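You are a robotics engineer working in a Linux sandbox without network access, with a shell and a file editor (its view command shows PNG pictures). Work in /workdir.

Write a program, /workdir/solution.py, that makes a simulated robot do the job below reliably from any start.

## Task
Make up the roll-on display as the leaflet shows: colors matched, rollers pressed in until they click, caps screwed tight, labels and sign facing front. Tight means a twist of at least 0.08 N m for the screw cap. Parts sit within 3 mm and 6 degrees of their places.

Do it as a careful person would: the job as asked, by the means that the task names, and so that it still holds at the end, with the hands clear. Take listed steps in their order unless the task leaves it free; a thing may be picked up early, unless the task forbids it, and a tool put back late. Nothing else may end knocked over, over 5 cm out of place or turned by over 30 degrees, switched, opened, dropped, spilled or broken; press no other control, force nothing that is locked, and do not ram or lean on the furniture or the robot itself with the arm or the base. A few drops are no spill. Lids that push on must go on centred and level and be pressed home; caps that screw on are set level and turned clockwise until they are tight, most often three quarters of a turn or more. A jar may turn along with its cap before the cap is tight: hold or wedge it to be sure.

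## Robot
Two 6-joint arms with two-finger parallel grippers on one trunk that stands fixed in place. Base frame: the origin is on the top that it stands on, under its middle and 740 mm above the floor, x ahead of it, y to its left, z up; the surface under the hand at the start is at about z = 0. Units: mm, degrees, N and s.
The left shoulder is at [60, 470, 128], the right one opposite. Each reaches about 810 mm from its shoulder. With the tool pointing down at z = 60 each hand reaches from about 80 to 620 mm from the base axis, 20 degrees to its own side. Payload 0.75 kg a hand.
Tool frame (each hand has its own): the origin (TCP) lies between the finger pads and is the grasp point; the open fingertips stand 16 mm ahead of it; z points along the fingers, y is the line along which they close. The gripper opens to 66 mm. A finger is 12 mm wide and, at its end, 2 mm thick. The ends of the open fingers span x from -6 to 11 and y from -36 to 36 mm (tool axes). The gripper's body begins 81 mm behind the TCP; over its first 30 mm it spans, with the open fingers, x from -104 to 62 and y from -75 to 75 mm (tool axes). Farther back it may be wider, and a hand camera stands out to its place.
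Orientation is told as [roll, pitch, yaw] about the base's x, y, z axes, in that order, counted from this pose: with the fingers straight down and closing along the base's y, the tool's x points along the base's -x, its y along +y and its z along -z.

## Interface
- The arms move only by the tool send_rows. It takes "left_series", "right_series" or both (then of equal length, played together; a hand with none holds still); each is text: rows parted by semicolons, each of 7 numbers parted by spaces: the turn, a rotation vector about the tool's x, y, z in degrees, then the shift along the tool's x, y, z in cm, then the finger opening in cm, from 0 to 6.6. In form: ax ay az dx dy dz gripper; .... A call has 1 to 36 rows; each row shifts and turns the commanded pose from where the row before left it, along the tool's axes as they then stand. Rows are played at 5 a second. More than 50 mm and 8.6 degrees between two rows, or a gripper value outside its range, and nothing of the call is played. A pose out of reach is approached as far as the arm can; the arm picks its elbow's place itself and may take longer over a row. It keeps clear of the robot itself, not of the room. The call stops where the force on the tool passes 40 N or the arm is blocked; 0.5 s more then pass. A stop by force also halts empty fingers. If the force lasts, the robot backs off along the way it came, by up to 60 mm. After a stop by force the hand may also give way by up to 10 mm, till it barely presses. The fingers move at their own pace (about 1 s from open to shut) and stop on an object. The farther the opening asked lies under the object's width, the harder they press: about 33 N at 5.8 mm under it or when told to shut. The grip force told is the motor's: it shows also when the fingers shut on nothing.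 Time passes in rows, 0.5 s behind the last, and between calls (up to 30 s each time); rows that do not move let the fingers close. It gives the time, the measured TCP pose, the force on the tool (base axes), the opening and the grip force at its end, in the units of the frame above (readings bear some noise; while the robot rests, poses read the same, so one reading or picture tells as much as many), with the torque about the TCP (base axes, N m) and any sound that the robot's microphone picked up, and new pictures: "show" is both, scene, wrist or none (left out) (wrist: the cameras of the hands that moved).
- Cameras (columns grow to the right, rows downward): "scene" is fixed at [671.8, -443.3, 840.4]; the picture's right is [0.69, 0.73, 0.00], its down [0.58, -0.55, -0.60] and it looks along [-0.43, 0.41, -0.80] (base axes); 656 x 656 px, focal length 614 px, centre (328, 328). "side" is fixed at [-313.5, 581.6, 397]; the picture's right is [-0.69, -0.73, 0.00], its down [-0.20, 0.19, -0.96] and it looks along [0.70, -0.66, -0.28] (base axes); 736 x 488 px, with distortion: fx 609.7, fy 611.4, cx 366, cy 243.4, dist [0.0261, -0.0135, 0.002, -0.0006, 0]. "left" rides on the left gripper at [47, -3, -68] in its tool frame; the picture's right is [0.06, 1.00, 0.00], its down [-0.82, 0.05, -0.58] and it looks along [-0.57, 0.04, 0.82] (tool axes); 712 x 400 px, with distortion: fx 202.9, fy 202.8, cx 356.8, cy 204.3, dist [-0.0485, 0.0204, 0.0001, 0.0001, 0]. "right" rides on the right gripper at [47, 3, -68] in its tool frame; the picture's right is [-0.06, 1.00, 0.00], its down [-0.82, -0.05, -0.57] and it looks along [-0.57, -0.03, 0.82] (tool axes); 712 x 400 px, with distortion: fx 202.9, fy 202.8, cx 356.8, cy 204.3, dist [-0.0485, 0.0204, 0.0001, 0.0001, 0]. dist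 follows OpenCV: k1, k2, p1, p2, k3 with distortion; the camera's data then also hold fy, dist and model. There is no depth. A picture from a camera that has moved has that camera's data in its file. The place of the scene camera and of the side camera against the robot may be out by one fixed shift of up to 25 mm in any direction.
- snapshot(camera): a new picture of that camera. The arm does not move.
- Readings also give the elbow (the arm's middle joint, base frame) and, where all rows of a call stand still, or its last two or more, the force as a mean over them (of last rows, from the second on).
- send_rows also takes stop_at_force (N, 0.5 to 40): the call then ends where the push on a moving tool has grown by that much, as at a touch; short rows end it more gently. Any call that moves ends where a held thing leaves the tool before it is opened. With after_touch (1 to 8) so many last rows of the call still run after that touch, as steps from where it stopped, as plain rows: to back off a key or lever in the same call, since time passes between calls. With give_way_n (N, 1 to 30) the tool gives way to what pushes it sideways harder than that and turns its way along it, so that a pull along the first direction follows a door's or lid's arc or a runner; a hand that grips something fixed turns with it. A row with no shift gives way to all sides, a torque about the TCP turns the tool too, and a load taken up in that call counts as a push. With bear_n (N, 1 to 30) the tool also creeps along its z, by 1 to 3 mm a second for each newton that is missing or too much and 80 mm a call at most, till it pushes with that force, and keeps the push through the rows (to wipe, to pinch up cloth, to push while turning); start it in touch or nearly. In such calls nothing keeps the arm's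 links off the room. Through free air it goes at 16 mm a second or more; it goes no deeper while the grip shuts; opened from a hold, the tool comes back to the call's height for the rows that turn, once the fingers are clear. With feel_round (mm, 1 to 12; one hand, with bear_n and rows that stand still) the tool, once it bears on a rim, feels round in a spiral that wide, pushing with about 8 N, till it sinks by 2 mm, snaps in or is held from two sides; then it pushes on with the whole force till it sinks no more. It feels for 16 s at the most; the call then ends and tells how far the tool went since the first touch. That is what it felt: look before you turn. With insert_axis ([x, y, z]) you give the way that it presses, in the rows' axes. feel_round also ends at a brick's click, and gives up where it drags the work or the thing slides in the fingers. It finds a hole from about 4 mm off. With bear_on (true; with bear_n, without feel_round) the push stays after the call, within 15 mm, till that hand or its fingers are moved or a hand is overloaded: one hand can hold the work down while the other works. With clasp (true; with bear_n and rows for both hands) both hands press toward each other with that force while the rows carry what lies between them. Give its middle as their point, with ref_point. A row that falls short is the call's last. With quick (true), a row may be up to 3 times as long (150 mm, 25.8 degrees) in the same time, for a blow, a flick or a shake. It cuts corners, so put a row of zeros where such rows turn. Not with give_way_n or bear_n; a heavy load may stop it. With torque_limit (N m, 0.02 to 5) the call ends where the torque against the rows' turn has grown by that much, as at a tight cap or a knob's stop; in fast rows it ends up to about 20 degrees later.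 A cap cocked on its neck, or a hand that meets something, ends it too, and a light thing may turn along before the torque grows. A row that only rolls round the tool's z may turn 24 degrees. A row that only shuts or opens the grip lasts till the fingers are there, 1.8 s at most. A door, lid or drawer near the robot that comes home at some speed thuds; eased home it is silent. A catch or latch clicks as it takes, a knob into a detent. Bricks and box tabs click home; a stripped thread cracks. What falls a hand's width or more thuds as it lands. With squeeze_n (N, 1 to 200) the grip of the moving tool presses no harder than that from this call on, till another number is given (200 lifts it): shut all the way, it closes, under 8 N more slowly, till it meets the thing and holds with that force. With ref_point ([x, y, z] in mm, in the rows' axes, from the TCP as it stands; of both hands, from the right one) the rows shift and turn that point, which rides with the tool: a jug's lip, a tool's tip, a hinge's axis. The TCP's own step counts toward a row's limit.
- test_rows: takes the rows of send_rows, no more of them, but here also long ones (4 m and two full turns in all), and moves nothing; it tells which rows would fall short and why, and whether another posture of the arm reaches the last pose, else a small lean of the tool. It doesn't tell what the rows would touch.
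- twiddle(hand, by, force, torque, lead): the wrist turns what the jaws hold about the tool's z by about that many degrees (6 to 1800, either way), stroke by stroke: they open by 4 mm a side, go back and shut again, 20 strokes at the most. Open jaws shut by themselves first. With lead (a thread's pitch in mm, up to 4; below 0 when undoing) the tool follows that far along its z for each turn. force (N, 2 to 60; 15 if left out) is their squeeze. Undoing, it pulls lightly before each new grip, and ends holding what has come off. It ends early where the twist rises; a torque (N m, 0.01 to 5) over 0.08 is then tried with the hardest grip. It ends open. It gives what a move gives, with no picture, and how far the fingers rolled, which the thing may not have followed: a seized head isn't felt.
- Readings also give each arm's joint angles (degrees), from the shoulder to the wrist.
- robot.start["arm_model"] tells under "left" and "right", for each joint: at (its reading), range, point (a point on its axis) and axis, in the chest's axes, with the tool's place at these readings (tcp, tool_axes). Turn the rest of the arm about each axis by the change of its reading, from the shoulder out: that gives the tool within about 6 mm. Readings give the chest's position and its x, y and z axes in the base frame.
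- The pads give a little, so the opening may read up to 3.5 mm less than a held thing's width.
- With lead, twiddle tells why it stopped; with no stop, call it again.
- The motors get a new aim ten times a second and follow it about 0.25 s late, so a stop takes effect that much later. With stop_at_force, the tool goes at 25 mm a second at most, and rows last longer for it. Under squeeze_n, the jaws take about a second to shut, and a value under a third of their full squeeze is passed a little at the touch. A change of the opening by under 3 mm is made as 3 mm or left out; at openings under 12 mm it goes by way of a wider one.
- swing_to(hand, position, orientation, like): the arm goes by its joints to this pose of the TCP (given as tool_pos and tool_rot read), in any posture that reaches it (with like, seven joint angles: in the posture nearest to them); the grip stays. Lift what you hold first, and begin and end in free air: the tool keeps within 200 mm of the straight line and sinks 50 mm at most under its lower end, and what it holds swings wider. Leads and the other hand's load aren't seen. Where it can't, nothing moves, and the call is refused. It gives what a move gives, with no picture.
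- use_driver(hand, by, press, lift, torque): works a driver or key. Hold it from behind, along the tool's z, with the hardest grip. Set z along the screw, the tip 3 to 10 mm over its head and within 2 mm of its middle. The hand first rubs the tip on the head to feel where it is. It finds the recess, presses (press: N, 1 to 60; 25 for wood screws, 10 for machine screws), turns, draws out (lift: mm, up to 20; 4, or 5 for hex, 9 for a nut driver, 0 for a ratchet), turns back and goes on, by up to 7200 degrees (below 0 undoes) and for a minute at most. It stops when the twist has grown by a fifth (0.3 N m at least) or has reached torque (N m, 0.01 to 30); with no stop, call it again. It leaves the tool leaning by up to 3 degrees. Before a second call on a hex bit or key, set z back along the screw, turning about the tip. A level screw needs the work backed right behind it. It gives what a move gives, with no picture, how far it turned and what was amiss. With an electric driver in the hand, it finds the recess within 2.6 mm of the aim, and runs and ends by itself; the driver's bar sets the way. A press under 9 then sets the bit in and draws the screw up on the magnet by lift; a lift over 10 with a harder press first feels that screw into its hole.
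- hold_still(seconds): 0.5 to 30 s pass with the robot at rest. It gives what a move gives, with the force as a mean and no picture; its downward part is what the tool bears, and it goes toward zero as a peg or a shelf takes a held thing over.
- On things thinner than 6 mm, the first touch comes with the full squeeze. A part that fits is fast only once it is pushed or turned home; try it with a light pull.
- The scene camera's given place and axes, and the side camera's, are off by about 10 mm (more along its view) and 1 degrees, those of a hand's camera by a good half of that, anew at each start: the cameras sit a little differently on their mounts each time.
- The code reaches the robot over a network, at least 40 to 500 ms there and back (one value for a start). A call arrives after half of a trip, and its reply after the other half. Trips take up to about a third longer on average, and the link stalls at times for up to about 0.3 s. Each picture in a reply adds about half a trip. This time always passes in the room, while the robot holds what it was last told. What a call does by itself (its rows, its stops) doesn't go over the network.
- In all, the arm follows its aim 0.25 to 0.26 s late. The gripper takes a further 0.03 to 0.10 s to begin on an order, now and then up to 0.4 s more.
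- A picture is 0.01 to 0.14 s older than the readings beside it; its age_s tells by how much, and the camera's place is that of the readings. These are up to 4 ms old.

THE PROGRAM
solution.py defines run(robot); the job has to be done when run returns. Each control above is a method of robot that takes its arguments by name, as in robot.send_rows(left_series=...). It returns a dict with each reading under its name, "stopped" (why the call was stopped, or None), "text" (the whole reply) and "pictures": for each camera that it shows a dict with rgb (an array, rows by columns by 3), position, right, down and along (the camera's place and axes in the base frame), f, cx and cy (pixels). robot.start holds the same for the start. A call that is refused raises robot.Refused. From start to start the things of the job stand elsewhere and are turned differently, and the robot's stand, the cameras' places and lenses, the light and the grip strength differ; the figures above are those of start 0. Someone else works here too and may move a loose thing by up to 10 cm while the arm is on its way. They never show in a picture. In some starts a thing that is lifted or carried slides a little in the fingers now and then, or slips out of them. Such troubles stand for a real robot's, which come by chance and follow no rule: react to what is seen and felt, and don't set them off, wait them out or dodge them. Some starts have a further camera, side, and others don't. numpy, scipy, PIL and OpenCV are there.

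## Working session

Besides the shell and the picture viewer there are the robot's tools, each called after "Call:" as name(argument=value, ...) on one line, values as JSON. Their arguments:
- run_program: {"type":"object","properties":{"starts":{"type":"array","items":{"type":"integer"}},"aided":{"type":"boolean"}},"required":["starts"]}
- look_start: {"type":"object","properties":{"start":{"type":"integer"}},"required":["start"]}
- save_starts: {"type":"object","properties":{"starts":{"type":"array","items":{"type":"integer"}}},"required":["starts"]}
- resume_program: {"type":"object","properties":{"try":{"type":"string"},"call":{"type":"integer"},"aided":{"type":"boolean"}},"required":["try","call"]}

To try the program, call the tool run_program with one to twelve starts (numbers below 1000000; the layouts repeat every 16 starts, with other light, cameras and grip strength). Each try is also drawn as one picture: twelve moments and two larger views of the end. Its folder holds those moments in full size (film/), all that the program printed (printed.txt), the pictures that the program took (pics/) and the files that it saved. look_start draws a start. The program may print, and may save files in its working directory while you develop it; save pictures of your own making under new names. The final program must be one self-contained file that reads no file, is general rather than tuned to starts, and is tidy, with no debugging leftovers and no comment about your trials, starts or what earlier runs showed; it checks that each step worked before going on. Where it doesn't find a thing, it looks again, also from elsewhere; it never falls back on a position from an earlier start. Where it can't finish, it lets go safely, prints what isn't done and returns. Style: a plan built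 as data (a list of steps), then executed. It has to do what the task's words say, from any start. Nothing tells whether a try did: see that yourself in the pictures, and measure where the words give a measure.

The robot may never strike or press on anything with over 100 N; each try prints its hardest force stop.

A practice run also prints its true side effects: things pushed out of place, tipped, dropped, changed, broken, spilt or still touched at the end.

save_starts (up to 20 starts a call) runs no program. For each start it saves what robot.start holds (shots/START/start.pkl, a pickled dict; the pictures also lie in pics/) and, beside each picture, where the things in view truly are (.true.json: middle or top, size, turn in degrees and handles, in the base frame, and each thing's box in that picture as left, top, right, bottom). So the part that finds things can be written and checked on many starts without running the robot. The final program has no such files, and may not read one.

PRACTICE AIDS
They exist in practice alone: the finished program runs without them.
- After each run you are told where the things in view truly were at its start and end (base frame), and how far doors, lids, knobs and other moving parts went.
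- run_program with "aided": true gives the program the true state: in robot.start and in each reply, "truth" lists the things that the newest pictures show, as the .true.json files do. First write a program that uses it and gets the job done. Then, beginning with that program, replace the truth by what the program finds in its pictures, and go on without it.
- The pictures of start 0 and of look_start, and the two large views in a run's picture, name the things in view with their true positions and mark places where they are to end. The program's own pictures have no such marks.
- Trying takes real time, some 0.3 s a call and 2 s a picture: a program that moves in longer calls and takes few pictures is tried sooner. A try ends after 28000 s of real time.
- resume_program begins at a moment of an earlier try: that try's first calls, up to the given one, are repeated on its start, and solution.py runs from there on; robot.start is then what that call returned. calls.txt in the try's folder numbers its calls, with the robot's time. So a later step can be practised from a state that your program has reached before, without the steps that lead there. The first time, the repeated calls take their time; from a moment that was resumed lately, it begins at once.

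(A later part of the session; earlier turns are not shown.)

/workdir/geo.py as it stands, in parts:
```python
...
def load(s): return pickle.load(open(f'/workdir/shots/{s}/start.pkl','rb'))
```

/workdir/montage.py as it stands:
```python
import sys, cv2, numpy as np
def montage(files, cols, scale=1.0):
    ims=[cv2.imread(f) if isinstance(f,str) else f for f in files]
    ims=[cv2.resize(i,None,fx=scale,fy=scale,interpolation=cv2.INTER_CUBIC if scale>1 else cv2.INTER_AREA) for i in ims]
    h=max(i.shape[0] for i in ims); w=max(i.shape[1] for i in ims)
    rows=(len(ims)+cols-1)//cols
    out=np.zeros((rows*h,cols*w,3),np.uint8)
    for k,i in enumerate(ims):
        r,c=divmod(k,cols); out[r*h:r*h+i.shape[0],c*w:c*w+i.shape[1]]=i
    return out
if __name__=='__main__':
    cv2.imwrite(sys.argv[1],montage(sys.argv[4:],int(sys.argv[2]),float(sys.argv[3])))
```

```bash
cd /workdir; ls -R runs/004_start0 | head -40; cut -c1-420 runs/004_start0/printed.txt; head -5 runs/004_start0/calls.txt
```

```text
runs/004_start0:
calls.txt
film
film.png
pics
printed.txt
solution.py

runs/004_start0/film:
00_0s.png
01_6s.png
02_11s.png
03_11s.png
04_17s.png
05_23s.png
06_28s.png
07_34s.png
08_40s.png
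09_40s.png
10_40s.png
11_42s.png

runs/004_start0/pics:
000_left.json
000_left.png
000_right.json
000_right.png
000_scene.json
000_scene.png
000_side.json
000_side.png
049_left.json
049_left.png
050_scene.json
050_scene.png
051_left.json
051_left.png
/workdir/runs/004_start0 3.13.15 (main, Aug  5 2026, 12:25:43) [GCC 15.3.0] 2 solution.py
['Refused', 'start']
dict_keys(['stopped', 'text', 'time', 'left_tool_pos', 'left_tool_rot', 'left_force', 'left_ft_torque', 'left_opening', 'left_finger_force', 'left_joint angles', 'left_elbow', 'right_tool_pos', 'right_tool_rot', 'right_force', 'right_ft_torque', 'right_opening', 'right_finger_force', 'right_joint angles', 'right_elbow', 'chest position', 'chest axes', 'truth', 'pictures', 'arm_model'])
[{'name': 'lavender oil bottle', 'centre': [389.0, 362.0, 38.0], 'size': [30.0, 30.0, 76.0], 'yaw': -126.0, 'tilt': 0, 'foot_top_z': [0.0, 76.0]}, {'name': 'rose oil bottle', 'centre': [455.0, 13.0, 38.0], 'size': [30.0, 30.0, 76.0], 'yaw': -28.0, 'tilt': 0, 'foot_top_z': [0.0, 76.0]}, {'name': 'orange oil bottle', 'centre': [214.0, 190.0, 38.0], 'size': [30.0, 30.0, 76.0], 'yaw': 60.0, 'tilt': 0, 'foot_top_z': [0.0,
['geo.py', 'shots', 'montage.py', 'solution.py', 'v', 'pics', 'start0', 'runs']
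start 0.0 [336.2, 111.0, 219.3] [0.6, 0.5, -0.1] [-0.2, 0.4, 0.6] [0.0, -0.02, 0.0] 66.0 [52.4, 19.8, 0.0, 64.7, 0.0, 96.3, 52.3] None
zero 0.9 [336.8, 110.8, 219.0] [0.7, 0.3, -0.1] [2.0, -0.2, 1.3] [0.06, 0.09, -0.01] 66.0 [52.4, 19.8, 0.0, 64.8, -0.1, 96.2, 52.3] None
0.21567416191101074
zero 1.8 [336.7, 110.8, 218.9] [0.7, 0.3, -0.1] [0.4, -0.7, -0.1] [0.07, 0.1, -0.01] 66.0 [52.4, 19.8, 0.0, 64.8, -0.1, 96.2, 52.3] None
0.19164776802062988
time: 1.8
left_tool_pos: [336.7, 110.8, 218.9]
left_tool_rot: [0.7, 0.3, -0.1]
left_force: [0.4, -0.7, -0.1]
left_mean force: [0.79, -0.97, 0.84]
left_ft_torque: [0.07, 0.1, -0.01]
left_opening: 66.0
left_finger_force: 0.0
left_joint angles: [52.4, 19.8, 0.0, 64.8, -0.1, 96.2, 52.3]
left_elbow: [155.9, 344.9, 389.9]
right_tool_pos: [314.9, -162.8, 220.2]
right_tool_rot: [-0.4, 0.4, 0.1]
right_force: [-0.7, 0.2, -0.3]
right_mean force: [-0.1, -0.24, 0.02]
right_ft_torque: [0.0, -0.04, 0.0]
right_opening: 66.0
right_finger_force: 0.0
right_joint angles: [50.3, 8.1, 0.0, 81.3, 0.1, 91.2, 50.1]
right_elbow: [125.0, -392.0, 416.9]
left joints allow a turn about the tool's z of: [220.0, -120.0]
chest position: [0.0, 0.0, 128.1]
chest axes: [[1.0, 0.0, 0.0], [0.0, 1.0, 0.0], [0.0, 0.0, 1.0]]
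swing 3.1 [303.4, 148.5, 185.5] [1.9, 1.5, -0.2] [3.2, -3.8, 1.8] [0.05, 0.03, -0.01] 66.0 [52.8, 10.5, 0.0, 84.7, 0.1, 87.3, 52.6] None
time: 3.1
left_tool_pos: [303.4, 148.5, 185.5]
left_tool_rot: [1.9, 1.5, -0.2]
left_force: [3.2, -3.8, 1.8]
left_ft_torque: [0.05, 0.03, -0.01]
left_opening: 66.0
left_finger_force: 0.0
left_joint angles: [52.8, 10.5, 0.0, 84.7, 0.1, 87.3, 52.6]
left_elbow: [128.0, 380.1, 412.0]
right_tool_pos: [314.9, -162.7, 220.3]
right_tool_rot: [-0.4, 0.4, 0.1]
right_force: [-0.8, 0.0, 0.0]
right_ft_torque: [0.05, -0.02, 0.01]
right_opening: 66.0
right_finger_force: 0.0
right_joint angles: [50.3, 8.1, 0.0, 81.3, 0.1, 91.2, 50.1]
right_elbow: [125.0, -392.0, 416.9]
chest position: [0.0, 0.0, 128.1]
chest axes: [[1.0, 0.0, 0.0], [0.0, 1.0, 0.0], [0.0, 0.0, 1.0]]
hold 4.9 [303.0, 149.0, 184.9] [1.8, 1.5, -0.2] [3.2, -4.2, 1.0] [0.09, 0.07, 0.02] 66.0 [52.8, 10.3, 0.0, 85.1, 0.1, 87.0, 52.6] None
zero 5.8 [302.8, 149.1, 184.9] [1.8, 1.5, -0.2] [3.2, -3.2, 0.9] [0.1, 0.02, -0.06] 66.0 [52.9, 10.2, 0.0, 85.2, 0.1, 87.0, 52.6] None
x 0.1 6.7 [302.0, 148.7, 184.8] [1.8, 1.5, -0.2] [2.8, -3.3, 1.3] [0.08, 0.06, 0.0] 66.0 [53.0, 10.2, 0.0, 85.2, 0.1, 87.0, 52.7] None
x 0.1 7.7 [300.5, 148.9, 185.3] [1.8, 1.5, -0.2] [2.7, -3.7, 0.5] [0.08, 0.04, 0.0] 66.0 [53.1, 10.0, 0.0, 85.4, 0.1, 87.0, 52.9] None
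x 0.1 8.6 [299.0, 148.9, 184.8] [1.9, 1.5, -0.1] [2.9, -3.4, 1.1] [0.1, 0.04, -0.03] 66.0 [53.3, 9.9, 0.0, 85.7, 0.1, 86.8, 53.0] None
x 0.1 9.5 [298.7, 149.0, 184.8] [1.8, 1.5, -0.2] [2.0, -4.9, 0.7] [0.04, -0.02, -0.02] 66.0 [53.3, 9.8, 0.0, 85.8, 0.1, 86.8, 53.0] None
x 0.1 10.4 [297.4, 149.4, 185.0] [1.8, 1.5, -0.2] [3.0, -2.8, 0.4] [0.08, 0.01, 0.01] 66.0 [53.4, 9.6, 0.0, 86.0, 0.1, 86.8, 53.2] None
x -0.1 11.4 [297.3, 149.5, 184.9] [1.8, 1.5, -0.2] [2.6, -4.3, 1.3] [0.06, 0.04, 0.03] 66.0 [53.5, 9.6, 0.0, 86.0, 0.1, 86.8, 53.2] None
x -0.1 12.3 [297.2, 149.6, 185.0] [1.8, 1.5, -0.2] [2.4, -1.9, 0.3] [0.04, 0.0, -0.03] 66.0 [53.5, 9.6, 0.0, 86.0, 0.1, 86.8, 53.2] None
x -0.1 13.3 [297.1, 149.7, 185.1] [1.8, 1.5, -0.2] [1.2, -1.5, -0.9] [0.03, -0.03, 0.0] 66.0 [53.5, 9.5, 0.0, 86.1, 0.1, 86.8, 53.2] None
x -0.1 14.2 [297.4, 149.8, 185.3] [1.8, 1.5, -0.1] [0.0, -1.4, -1.0] [0.02, 0.01, 0.01] 66.0 [53.4, 9.5, 0.0, 86.0, 0.1, 86.8, 53.2] None
x -0.1 15.1 [298.5, 150.3, 185.6] [1.8, 1.4, -0.1] [-1.1, 1.1, -2.1] [-0.03, -0.05, 0.02] 66.0 [53.2, 9.5, 0.0, 86.0, 0.1, 86.8, 53.1] None
x 2 16.0 [283.7, 148.2, 185.9] [1.9, 1.4, -0.1] [2.5, -3.9, 0.0] [0.08, 0.01, -0.02] 66.0 [55.1, 8.2, 0.0, 87.7, 0.1, 86.4, 54.9] None
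x -2 17.0 [298.2, 151.4, 193.6] [0.7, 0.6, -0.1] [-2.3, 3.4, -1.1] [-0.06, -0.03, 0.03] 66.0 [53.2, 8.2, 0.0, 86.2, 0.1, 86.5, 53.0] None
y 0.1 17.9 [299.1, 151.2, 194.3] [0.6, 0.6, -0.1] [-1.1, 2.9, 0.0] [-0.04, -0.01, 0.06] 66.0 [53.0, 8.3, 0.0, 86.0, 0.1, 86.6, 52.9] None
y 0.1 18.9 [299.4, 151.4, 194.3] [0.6, 0.6, -0.1] [-0.9, 0.8, 0.0] [-0.01, -0.03, 0.01] 66.0 [53.0, 8.3, 0.0, 86.0, 0.1, 86.6, 52.9] None
y 0.1 19.8 [299.5, 151.5, 194.2] [0.6, 0.6, -0.1] [-1.2, -0.5, 0.3] [-0.05, -0.01, 0.01] 66.0 [53.0, 8.3, 0.0, 86.0, 0.2, 86.6, 52.8] None
y 0.1 20.7 [300.3, 152.4, 193.9] [0.6, 0.6, -0.1] [1.3, -1.5, 1.2] [0.0, -0.03, 0.0] 66.0 [52.8, 8.3, 0.0, 86.0, 0.2, 86.6, 52.7] None
y 0.1 21.8 [300.3, 153.1, 193.2] [0.8, 0.7, -0.1] [2.4, -2.4, 2.0] [0.03, 0.08, -0.01] 66.0 [52.8, 8.3, 0.0, 86.1, 0.1, 86.6, 52.7] None
y -0.1 22.7 [300.2, 153.3, 192.9] [0.8, 0.7, -0.1] [1.9, -2.2, 1.3] [0.07, 0.07, 0.03] 66.0 [52.8, 8.3, 0.0, 86.2, 0.1, 86.6, 52.7] None
y -0.1 23.6 [300.2, 153.4, 192.8] [0.8, 0.7, -0.1] [0.3, -0.6, 0.6] [0.02, 0.06, 0.01] 66.0 [52.8, 8.3, 0.0, 86.2, 0.1, 86.6, 52.7] None
y -0.1 24.5 [300.1, 153.4, 192.8] [0.8, 0.7, -0.1] [1.1, 0.6, -0.4] [0.0, 0.05, -0.02] 66.0 [52.8, 8.3, 0.0, 86.2, 0.1, 86.6, 52.7] None
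y -0.1 25.4 [299.4, 152.7, 192.8] [0.8, 0.7, -0.1] [-0.5, 2.3, -1.2] [-0.01, 0.03, 0.01] 66.0 [52.9, 8.3, 0.0, 86.2, 0.1, 86.6, 52.8] None
y -0.1 26.5 [299.4, 152.5, 193.0] [0.8, 0.7, -0.1] [-1.1, 2.5, -0.8] [0.02, 0.03, -0.02] 66.0 [52.9, 8.3, 0.0, 86.2, 0.1, 86.6, 52.8] None
y 2 27.5 [299.2, 167.1, 185.7] [1.7, 1.4, 0.0] [2.9, -3.4, 1.2] [0.02, 0.07, 0.01] 66.0 [51.7, 7.0, 0.0, 89.4, 0.1, 85.8, 51.6] None
y -2 28.4 [299.2, 153.5, 193.4] [0.6, 0.5, -0.1] [-2.3, 3.3, -1.9] [-0.07, -0.03, 0.0] 66.0 [52.9, 7.9, 0.0, 86.7, 0.1, 86.2, 52.7] None
z 0.1 29.4 [299.2, 152.3, 193.6] [0.5, 0.4, -0.1] [-2.7, 4.1, -1.7] [-0.09, -0.02, -0.01] 66.0 [53.0, 8.1, 0.0, 86.4, 0.1, 86.3, 52.8] None
z 0.1 30.3 [299.3, 152.1, 193.7] [0.5, 0.4, -0.1] [-1.1, 1.7, 0.2] [0.03, 0.03, -0.04] 66.0 [53.0, 8.1, 0.0, 86.3, 0.1, 86.3, 52.8] None
z 0.1 31.2 [299.4, 151.5, 193.8] [0.4, 0.3, -0.1] [0.8, 0.3, -0.2] [0.07, 0.06, -0.03] 66.0 [53.0, 8.1, 0.0, 86.3, 0.1, 86.1, 52.8] None
z 0.1 32.1 [299.4, 151.5, 193.6] [0.4, 0.4, -0.1] [0.3, -0.2, 0.6] [0.05, 0.07, -0.03] 66.0 [53.0, 8.1, 0.0, 86.4, 0.1, 86.1, 52.8] None
z 0.1 33.1 [299.7, 150.9, 193.1] [0.3, 0.3, -0.1] [0.7, -0.4, 0.6] [0.07, 0.06, 0.02] 66.0 [53.0, 8.2, 0.0, 86.4, 0.1, 85.9, 52.8] None
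z -0.1 34.1 [299.7, 150.9, 192.9] [0.3, 0.3, -0.1] [-1.0, 2.1, 0.6] [-0.02, -0.04, 0.03] 66.0 [53.0, 8.2, 0.0, 86.4, 0.1, 85.9, 52.9] None
z -0.1 35.1 [299.7, 150.8, 192.9] [0.3, 0.3, -0.1] [-1.0, 1.2, 0.3] [-0.05, -0.03, -0.03] 66.0 [53.1, 8.2, 0.0, 86.4, 0.1, 85.9, 52.9] None
z -0.1 36.0 [299.6, 150.8, 192.8] [0.4, 0.3, -0.1] [-0.9, 1.9, -0.6] [-0.09, -0.05, -0.03] 66.0 [53.1, 8.2, 0.0, 86.4, 0.1, 85.9, 52.9] None
z -0.1 37.0 [299.0, 151.7, 192.8] [0.6, 0.5, -0.1] [-2.3, 3.0, -1.0] [-0.07, -0.06, -0.02] 66.0 [53.1, 8.2, 0.0, 86.3, 0.1, 86.3, 52.9] None
z -0.1 37.9 [298.8, 151.9, 193.1] [0.7, 0.6, -0.1] [-1.8, 3.9, -1.4] [-0.07, -0.01, -0.02] 66.0 [53.1, 8.2, 0.0, 86.2, 0.1, 86.4, 52.9] None
z 2 38.8 [300.3, 150.2, 180.3] [0.1, 0.1, -0.1] [0.3, 0.0, 0.8] [0.03, 0.04, -0.01] 66.0 [53.1, 8.4, 0.0, 88.5, 0.1, 83.2, 52.9] None
z -2 39.8 [298.8, 151.5, 190.8] [0.8, 0.6, -0.1] [-1.1, 2.1, -2.2] [-0.06, -0.01, -0.01] 66.0 [53.1, 8.4, 0.0, 86.5, 0.1, 86.2, 53.0] None
0.48716187477111816 dict_keys(['stopped', 'text', 'taken', 'truth', 'pictures']) taken
0.40160417556762695
0.55086350440979
time: 41.8
left_tool_pos: [298.7, 151.8, 192.3]
left_tool_rot: [0.9, 0.7, -0.1]
left_force: [-1.4, 2.9, -1.8]
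left_mean force: [-1.85, 2.64, -1.77]
left_ft_torque: [-0.07, -0.02, -0.02]
left_opening: 29.9
left_finger_force: 0.0
left_joint angles: [53.1, 8.4, 0.0, 86.2, 0.0, 86.6, 53.0]
left_elbow: [121.9, 388.0, 416.0]
right_tool_pos: [314.9, -162.6, 220.1]
right_tool_rot: [-0.5, 0.4, 0.2]
right_force: [-0.1, -0.6, 0.2]
right_mean force: [-0.07, 0.04, 0.04]
right_ft_torque: [-0.01, -0.01, 0.0]
right_opening: 66.0
right_finger_force: 0.0
right_joint angles: [50.3, 8.2, 0.0, 81.2, 0.1, 91.3, 50.1]
right_elbow: [125.0, -392.0, 416.9]
left joints allow a turn about the tool's z of: [220.0, -120.0]
chest position: [0.0, 0.0, 128.1]
chest axes: [[1.0, 0.0, 0.0], [0.0, 1.0, 0.0], [0.0, 0.0, 1.0]]
[{'name': 'lavender oil bottle', 'centre': [389.0, 362.0, 38.0], 'size': [30.0, 30.0, 76.0], 'yaw': -126.0, 'tilt': 0, 'foot_top_z': [0.0, 76.0]}, {'name': 'rose oil bottle', 'centre': [455.0, 13.0, 38.0], 'size': [30.0, 30.0, 76.0], 'yaw': -28.0, 'tilt': 0, 'foot_top_z': [0.0, 76.0]}, {'name': 'orange oil bottle', 'centre': [214.0, 190.0, 38.0], 'size': [30.0, 30.0, 76.0], 'yaw': 60.0, 'tilt': 0, 'foot_top_z': [0.0,
{'stopped': None, 'text': 'left hand would fall short: row 1 (row 1: the arm is stretched; short by 302.0 mm and 0.0 degrees; no clear posture reaches the last pose from here)', 'left hand would fall short': 'row 1 (row 1: the arm is stretched; short by 302.0 mm and 0.0 degrees; no clear posture reaches the last pose from here)', 'truth': [{'name': 'lavender oil bottle', 'centre': [389.0, 362.0, 38.0], 'size': [30.0,
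1 0.9 s send_rows
2 1.8 s send_rows
3 3.1 s swing_to
4 4.9 s hold_still
5 5.8 s send_rows
```

View /workdir/runs/004_start0/film.png

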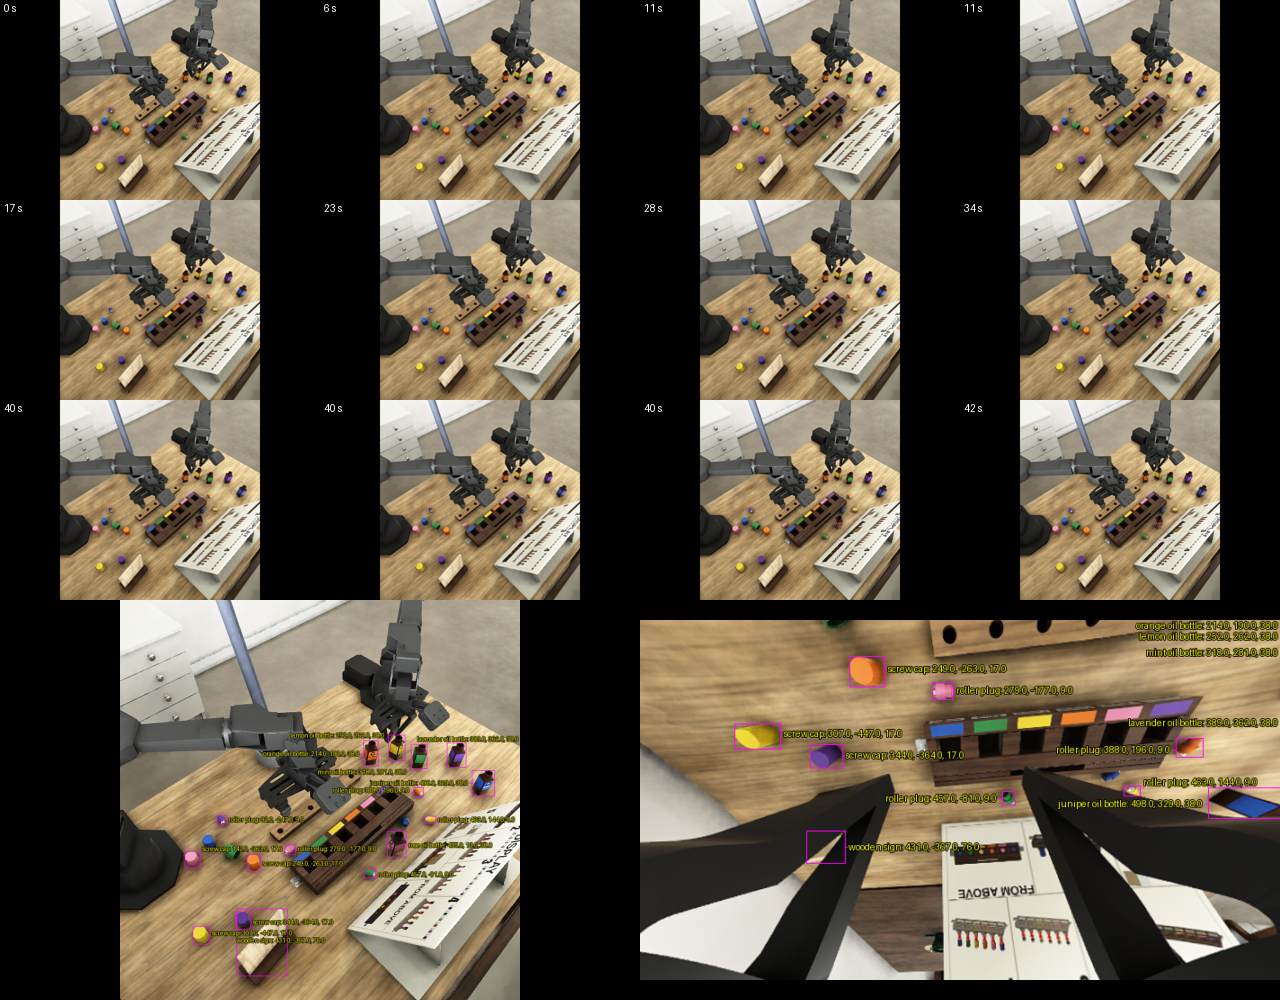

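```bash
cd /workdir; cat > dev.py <<'E'
import pickle, numpy as np
from scipy.spatial.transform import Rotation as Rot
R0=np.diag([-1.,1.,-1.])
def toolR(rpy): return Rot.from_euler('xyz',rpy,degrees=True).as_matrix()@R0
def rpy(R): return Rot.from_matrix(R@R0).as_euler('xyz',degrees=True)
class Rec:
    """wraps robot, logs every call"""
    def __init__(s,robot,fn='log.pkl'):
        s.r=robot; s.start=robot.start; s.Refused=robot.Refused; s.f=open(fn,'wb'); s.n=0
        pickle.dump(('start',{},robot.start),s.f); s.f.flush()
    def __getattr__(s,name):
        def call(**k):
            try: r=getattr(s.r,name)(**k)
            except s.Refused as e:
                pickle.dump((name,k,{'refused':str(e)}),s.f); s.f.flush(); raise
            pickle.dump((name,k,r),s.f); s.f.flush(); return r
        return call
def readlog(fn):
    out=[]
    with open(fn,'rb') as f:
        while True:
            try: out.append(pickle.load(f))
            except EOFError: break
    return out
E
cat > solution.py <<'E'
import sys; sys.path.insert(0,'/workdir')
from dev import *
def run(robot):
    robot=Rec(robot)
    def go(h,p,o,g=6.6):
        try: robot.swing_to(hand=h,position=list(map(float,p)),orientation=list(map(float,o)))
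        except robot.Refused as e: print('refused',p,o,e); return
        r=robot.send_rows(**{h+'_series':f'0 0 0 0 0 0 {g};0 0 0 0 0 0 {g}'},show='wrist')
        print(h,p,o,r[h+'_tool_pos'],r[h+'_tool_rot'],r['stopped'])
    go('right',[300,-400,250],[0,0,0])
    for p,o in [([330,110,150],[0,0,0]),([340,100,90],[0,0,0]),([340,100,65],[0,0,0]),([340,0,140],[0,0,0]),([320,0,70],[0,0,0]),([240,0,70],[0,0,0]),([240,30,50],[0,0,0]),([240,30,150],[0,0,0]),
                ([340,0,150],[0,20,0]),([400,0,150],[0,30,0]),([380,170,150],[0,0,0]),([390,180,70],[0,0,0]),([390,185,35],[0,0,0]),([390,185,150],[0,0,0]),
                ([214,190,150],[0,0,0]),([214,190,110],[0,0,0]),([214,190,150],[0,0,0])]:
        go('left',p,o)
    go('left',[300,400,250],[0,0,0])
    for p,o in [([279,-177,150],[0,0,0]),([279,-177,70],[0,0,0]),([279,-177,35],[0,0,0]),([279,-177,35],[0,0,60]),([279,-177,100],[0,0,0]),([249,-263,70],[0,0,0]),([200,-290,70],[0,0,0]),([200,-290,70],[0,0,-60]),([300,-340,200],[0,0,0]),([431,-367,200],[0,0,0])]:
        go('right',p,o)
    for g in [5,4,3,2,1,0]:
        robot.send_rows(right_series=f'0 0 0 0 0 0 {g};0 0 0 0 0 0 {g}',show='wrist')
E
```

```text
(no output)
```

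Call:
run_program(starts=[0])

```text
start 0: the program ran to its end; ended at 80 s after 62 calls; force stops 0; side effects: none; picture: runs/005_start0/film.png
truly, at the start (base frame, mm): lavender oil bottle middle [389.0, 362.0, 38.0], turned -126.0 degrees; rose oil bottle middle [455.0, 13.0, 38.0], turned -28.0 degrees; orange oil bottle middle [214.0, 190.0, 38.0], turned 60.0 degrees; lemon oil bottle middle [252.0, 262.0, 38.0], turned 94.0 degrees; mint oil bottle middle [318.0, 281.0, 38.0], turned -136.0 degrees; juniper oil bottle middle [498.0, 329.0, 38.0], turned 65.0 degrees; wooden sign middle [431.0, -367.0, 76.0], turned -83.0 degrees; roller plug middle [92.0, -247.0, 9.0], turned 52.0 degrees; screw cap middle [344.0, -364.0, 17.0], turned -128.0 degrees; roller plug middle [279.0, -177.0, 9.0], turned -29.0 degrees; screw cap middle [142.0, -363.0, 17.0], turned -100.0 degrees; roller plug middle [388.0, 196.0, 9.0], turned -7.0 degrees; screw cap middle [249.0, -263.0, 17.0], turned -86.0 degrees; roller plug middle [463.0, 144.0, 9.0], turned -138.0 degrees; screw cap middle [307.0, -447.0, 17.0], turned -125.0 degrees; roller plug middle [457.0, -81.0, 9.0], turned 33.0 degrees
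truly, at the end (base frame, mm): lavender oil bottle middle [389.0, 362.0, 38.0], turned -126.0 degrees; rose oil bottle middle [455.0, 13.0, 38.0], turned -28.0 degrees; orange oil bottle middle [214.0, 190.0, 38.0], turned 60.0 degrees; lemon oil bottle middle [252.0, 262.0, 38.0], turned 94.0 degrees; mint oil bottle middle [318.0, 281.0, 38.0], turned -136.0 degrees; juniper oil bottle middle [498.0, 329.0, 38.0], turned 65.0 degrees; wooden sign middle [431.0, -367.0, 76.0], turned -83.0 degrees; roller plug middle [92.0, -247.0, 9.0], turned 52.0 degrees; screw cap middle [344.0, -364.0, 17.0], turned -128.0 degrees; roller plug middle [279.0, -177.0, 9.0], turned -29.0 degrees; screw cap middle [142.0, -363.0, 17.0], turned -100.0 degrees; roller plug middle [388.0, 196.0, 9.0], turned -7.0 degrees; screw cap middle [249.0, -263.0, 17.0], turned -86.0 degrees; roller plug middle [463.0, 144.0, 9.0], turned -138.0 degrees; screw cap middle [307.0, -447.0, 17.0], turned -125.0 degrees; roller plug middle [457.0, -81.0, 9.0], turned 33.0 degrees
right [300, -400, 250] [0, 0, 0] [303.1, -398.1, 244.5] [-0.3, 0.9, -0.2] None
left [330, 110, 150] [0, 0, 0] [330.9, 111.0, 141.7] [0.9, 0.6, -0.2] None
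left [340, 100, 90] [0, 0, 0] [338.7, 99.8, 88.3] [0.2, 0.1, -0.2] None
left [340, 100, 65] [0, 0, 0] [338.6, 99.8, 64.1] [0.1, 0.1, -0.2] None
left [340, 0, 140] [0, 0, 0] [340.0, 2.2, 132.3] [0.7, 0.4, -0.2] None
left [320, 0, 70] [0, 0, 0] [320.3, 3.0, 49.3] [2.1, 1.1, 0.0] None
left [240, 0, 70] [0, 0, 0] [239.9, 3.7, 46.1] [2.7, 1.0, -0.2] None
left [240, 30, 50] [0, 0, 0] [237.3, 30.3, 35.2] [1.6, 0.7, 0.0] None
left [240, 30, 150] [0, 0, 0] [238.5, 31.2, 125.5] [2.9, 1.2, 0.0] None
refused [340, 0, 150] [0, 20, 0] it found no way there; nothing moved
refused [400, 0, 150] [0, 30, 0] it found no way there; nothing moved
left [380, 170, 150] [0, 0, 0] [379.5, 169.4, 132.2] [1.7, 1.8, -0.1] None
left [390, 180, 70] [0, 0, 0] [389.2, 178.9, 69.3] [0.2, 0.2, -0.1] None
left [390, 185, 35] [0, 0, 0] [389.6, 181.3, 46.8] [-0.8, -0.5, -0.9] None
left [390, 185, 150] [0, 0, 0] [387.5, 185.7, 127.9] [1.9, 2.4, -0.3] None
left [214, 190, 150] [0, 0, 0] [214.6, 189.8, 140.2] [1.6, 0.9, -0.2] None
left [214, 190, 110] [0, 0, 0] [214.2, 189.7, 110.3] [0.1, 0.1, -0.2] None
left [214, 190, 150] [0, 0, 0] [212.9, 192.8, 136.2] [2.1, 1.2, -0.2] None
left [300, 400, 250] [0, 0, 0] [300.8, 399.3, 239.6] [0.6, 2.0, -0.1] None
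right [279, -177, 150] [0, 0, 0] [277.5, -181.0, 146.3] [-0.8, 0.7, 0.1] None
right [279, -177, 70] [0, 0, 0] [279.2, -178.2, 69.5] [-0.3, 0.3, 0.1] None
right [279, -177, 35] [0, 0, 0] [279.3, -177.7, 34.6] [-0.3, 0.3, 0.2] None
right [279, -177, 35] [0, 0, 60] [278.8, -178.8, 33.2] [0.0, 0.4, 58.8] None
right [279, -177, 100] [0, 0, 0] [277.0, -180.9, 85.0] [-1.9, 1.4, 0.4] None
right [249, -263, 70] [0, 0, 0] [246.6, -264.0, 63.0] [-1.4, 1.0, -0.1] None
right [200, -290, 70] [0, 0, 0] [199.8, -291.1, 65.9] [-1.1, 0.7, 0.0] None
right [200, -290, 70] [0, 0, -60] [198.1, -290.9, 65.6] [-1.2, -0.3, -59.5] None
right [300, -340, 200] [0, 0, 0] [299.1, -339.7, 190.8] [-0.8, 1.6, -0.1] None
right [431, -367, 200] [0, 0, 0] [429.0, -366.3, 195.6] [-0.2, 0.7, -0.1] None
```

```bash
cd /workdir; ls runs/005_start0/pics/*.png | wc -l; python3 montage.py v/m1.png 3 0.93 $(ls runs/005_start0/pics/*left.png | tail -n +2 | head -15);  python3 montage.py v/m2.png 3 0.93 $(ls runs/005_start0/pics/*right.png | tail -n +3 | head -15)
```

```text
37
```

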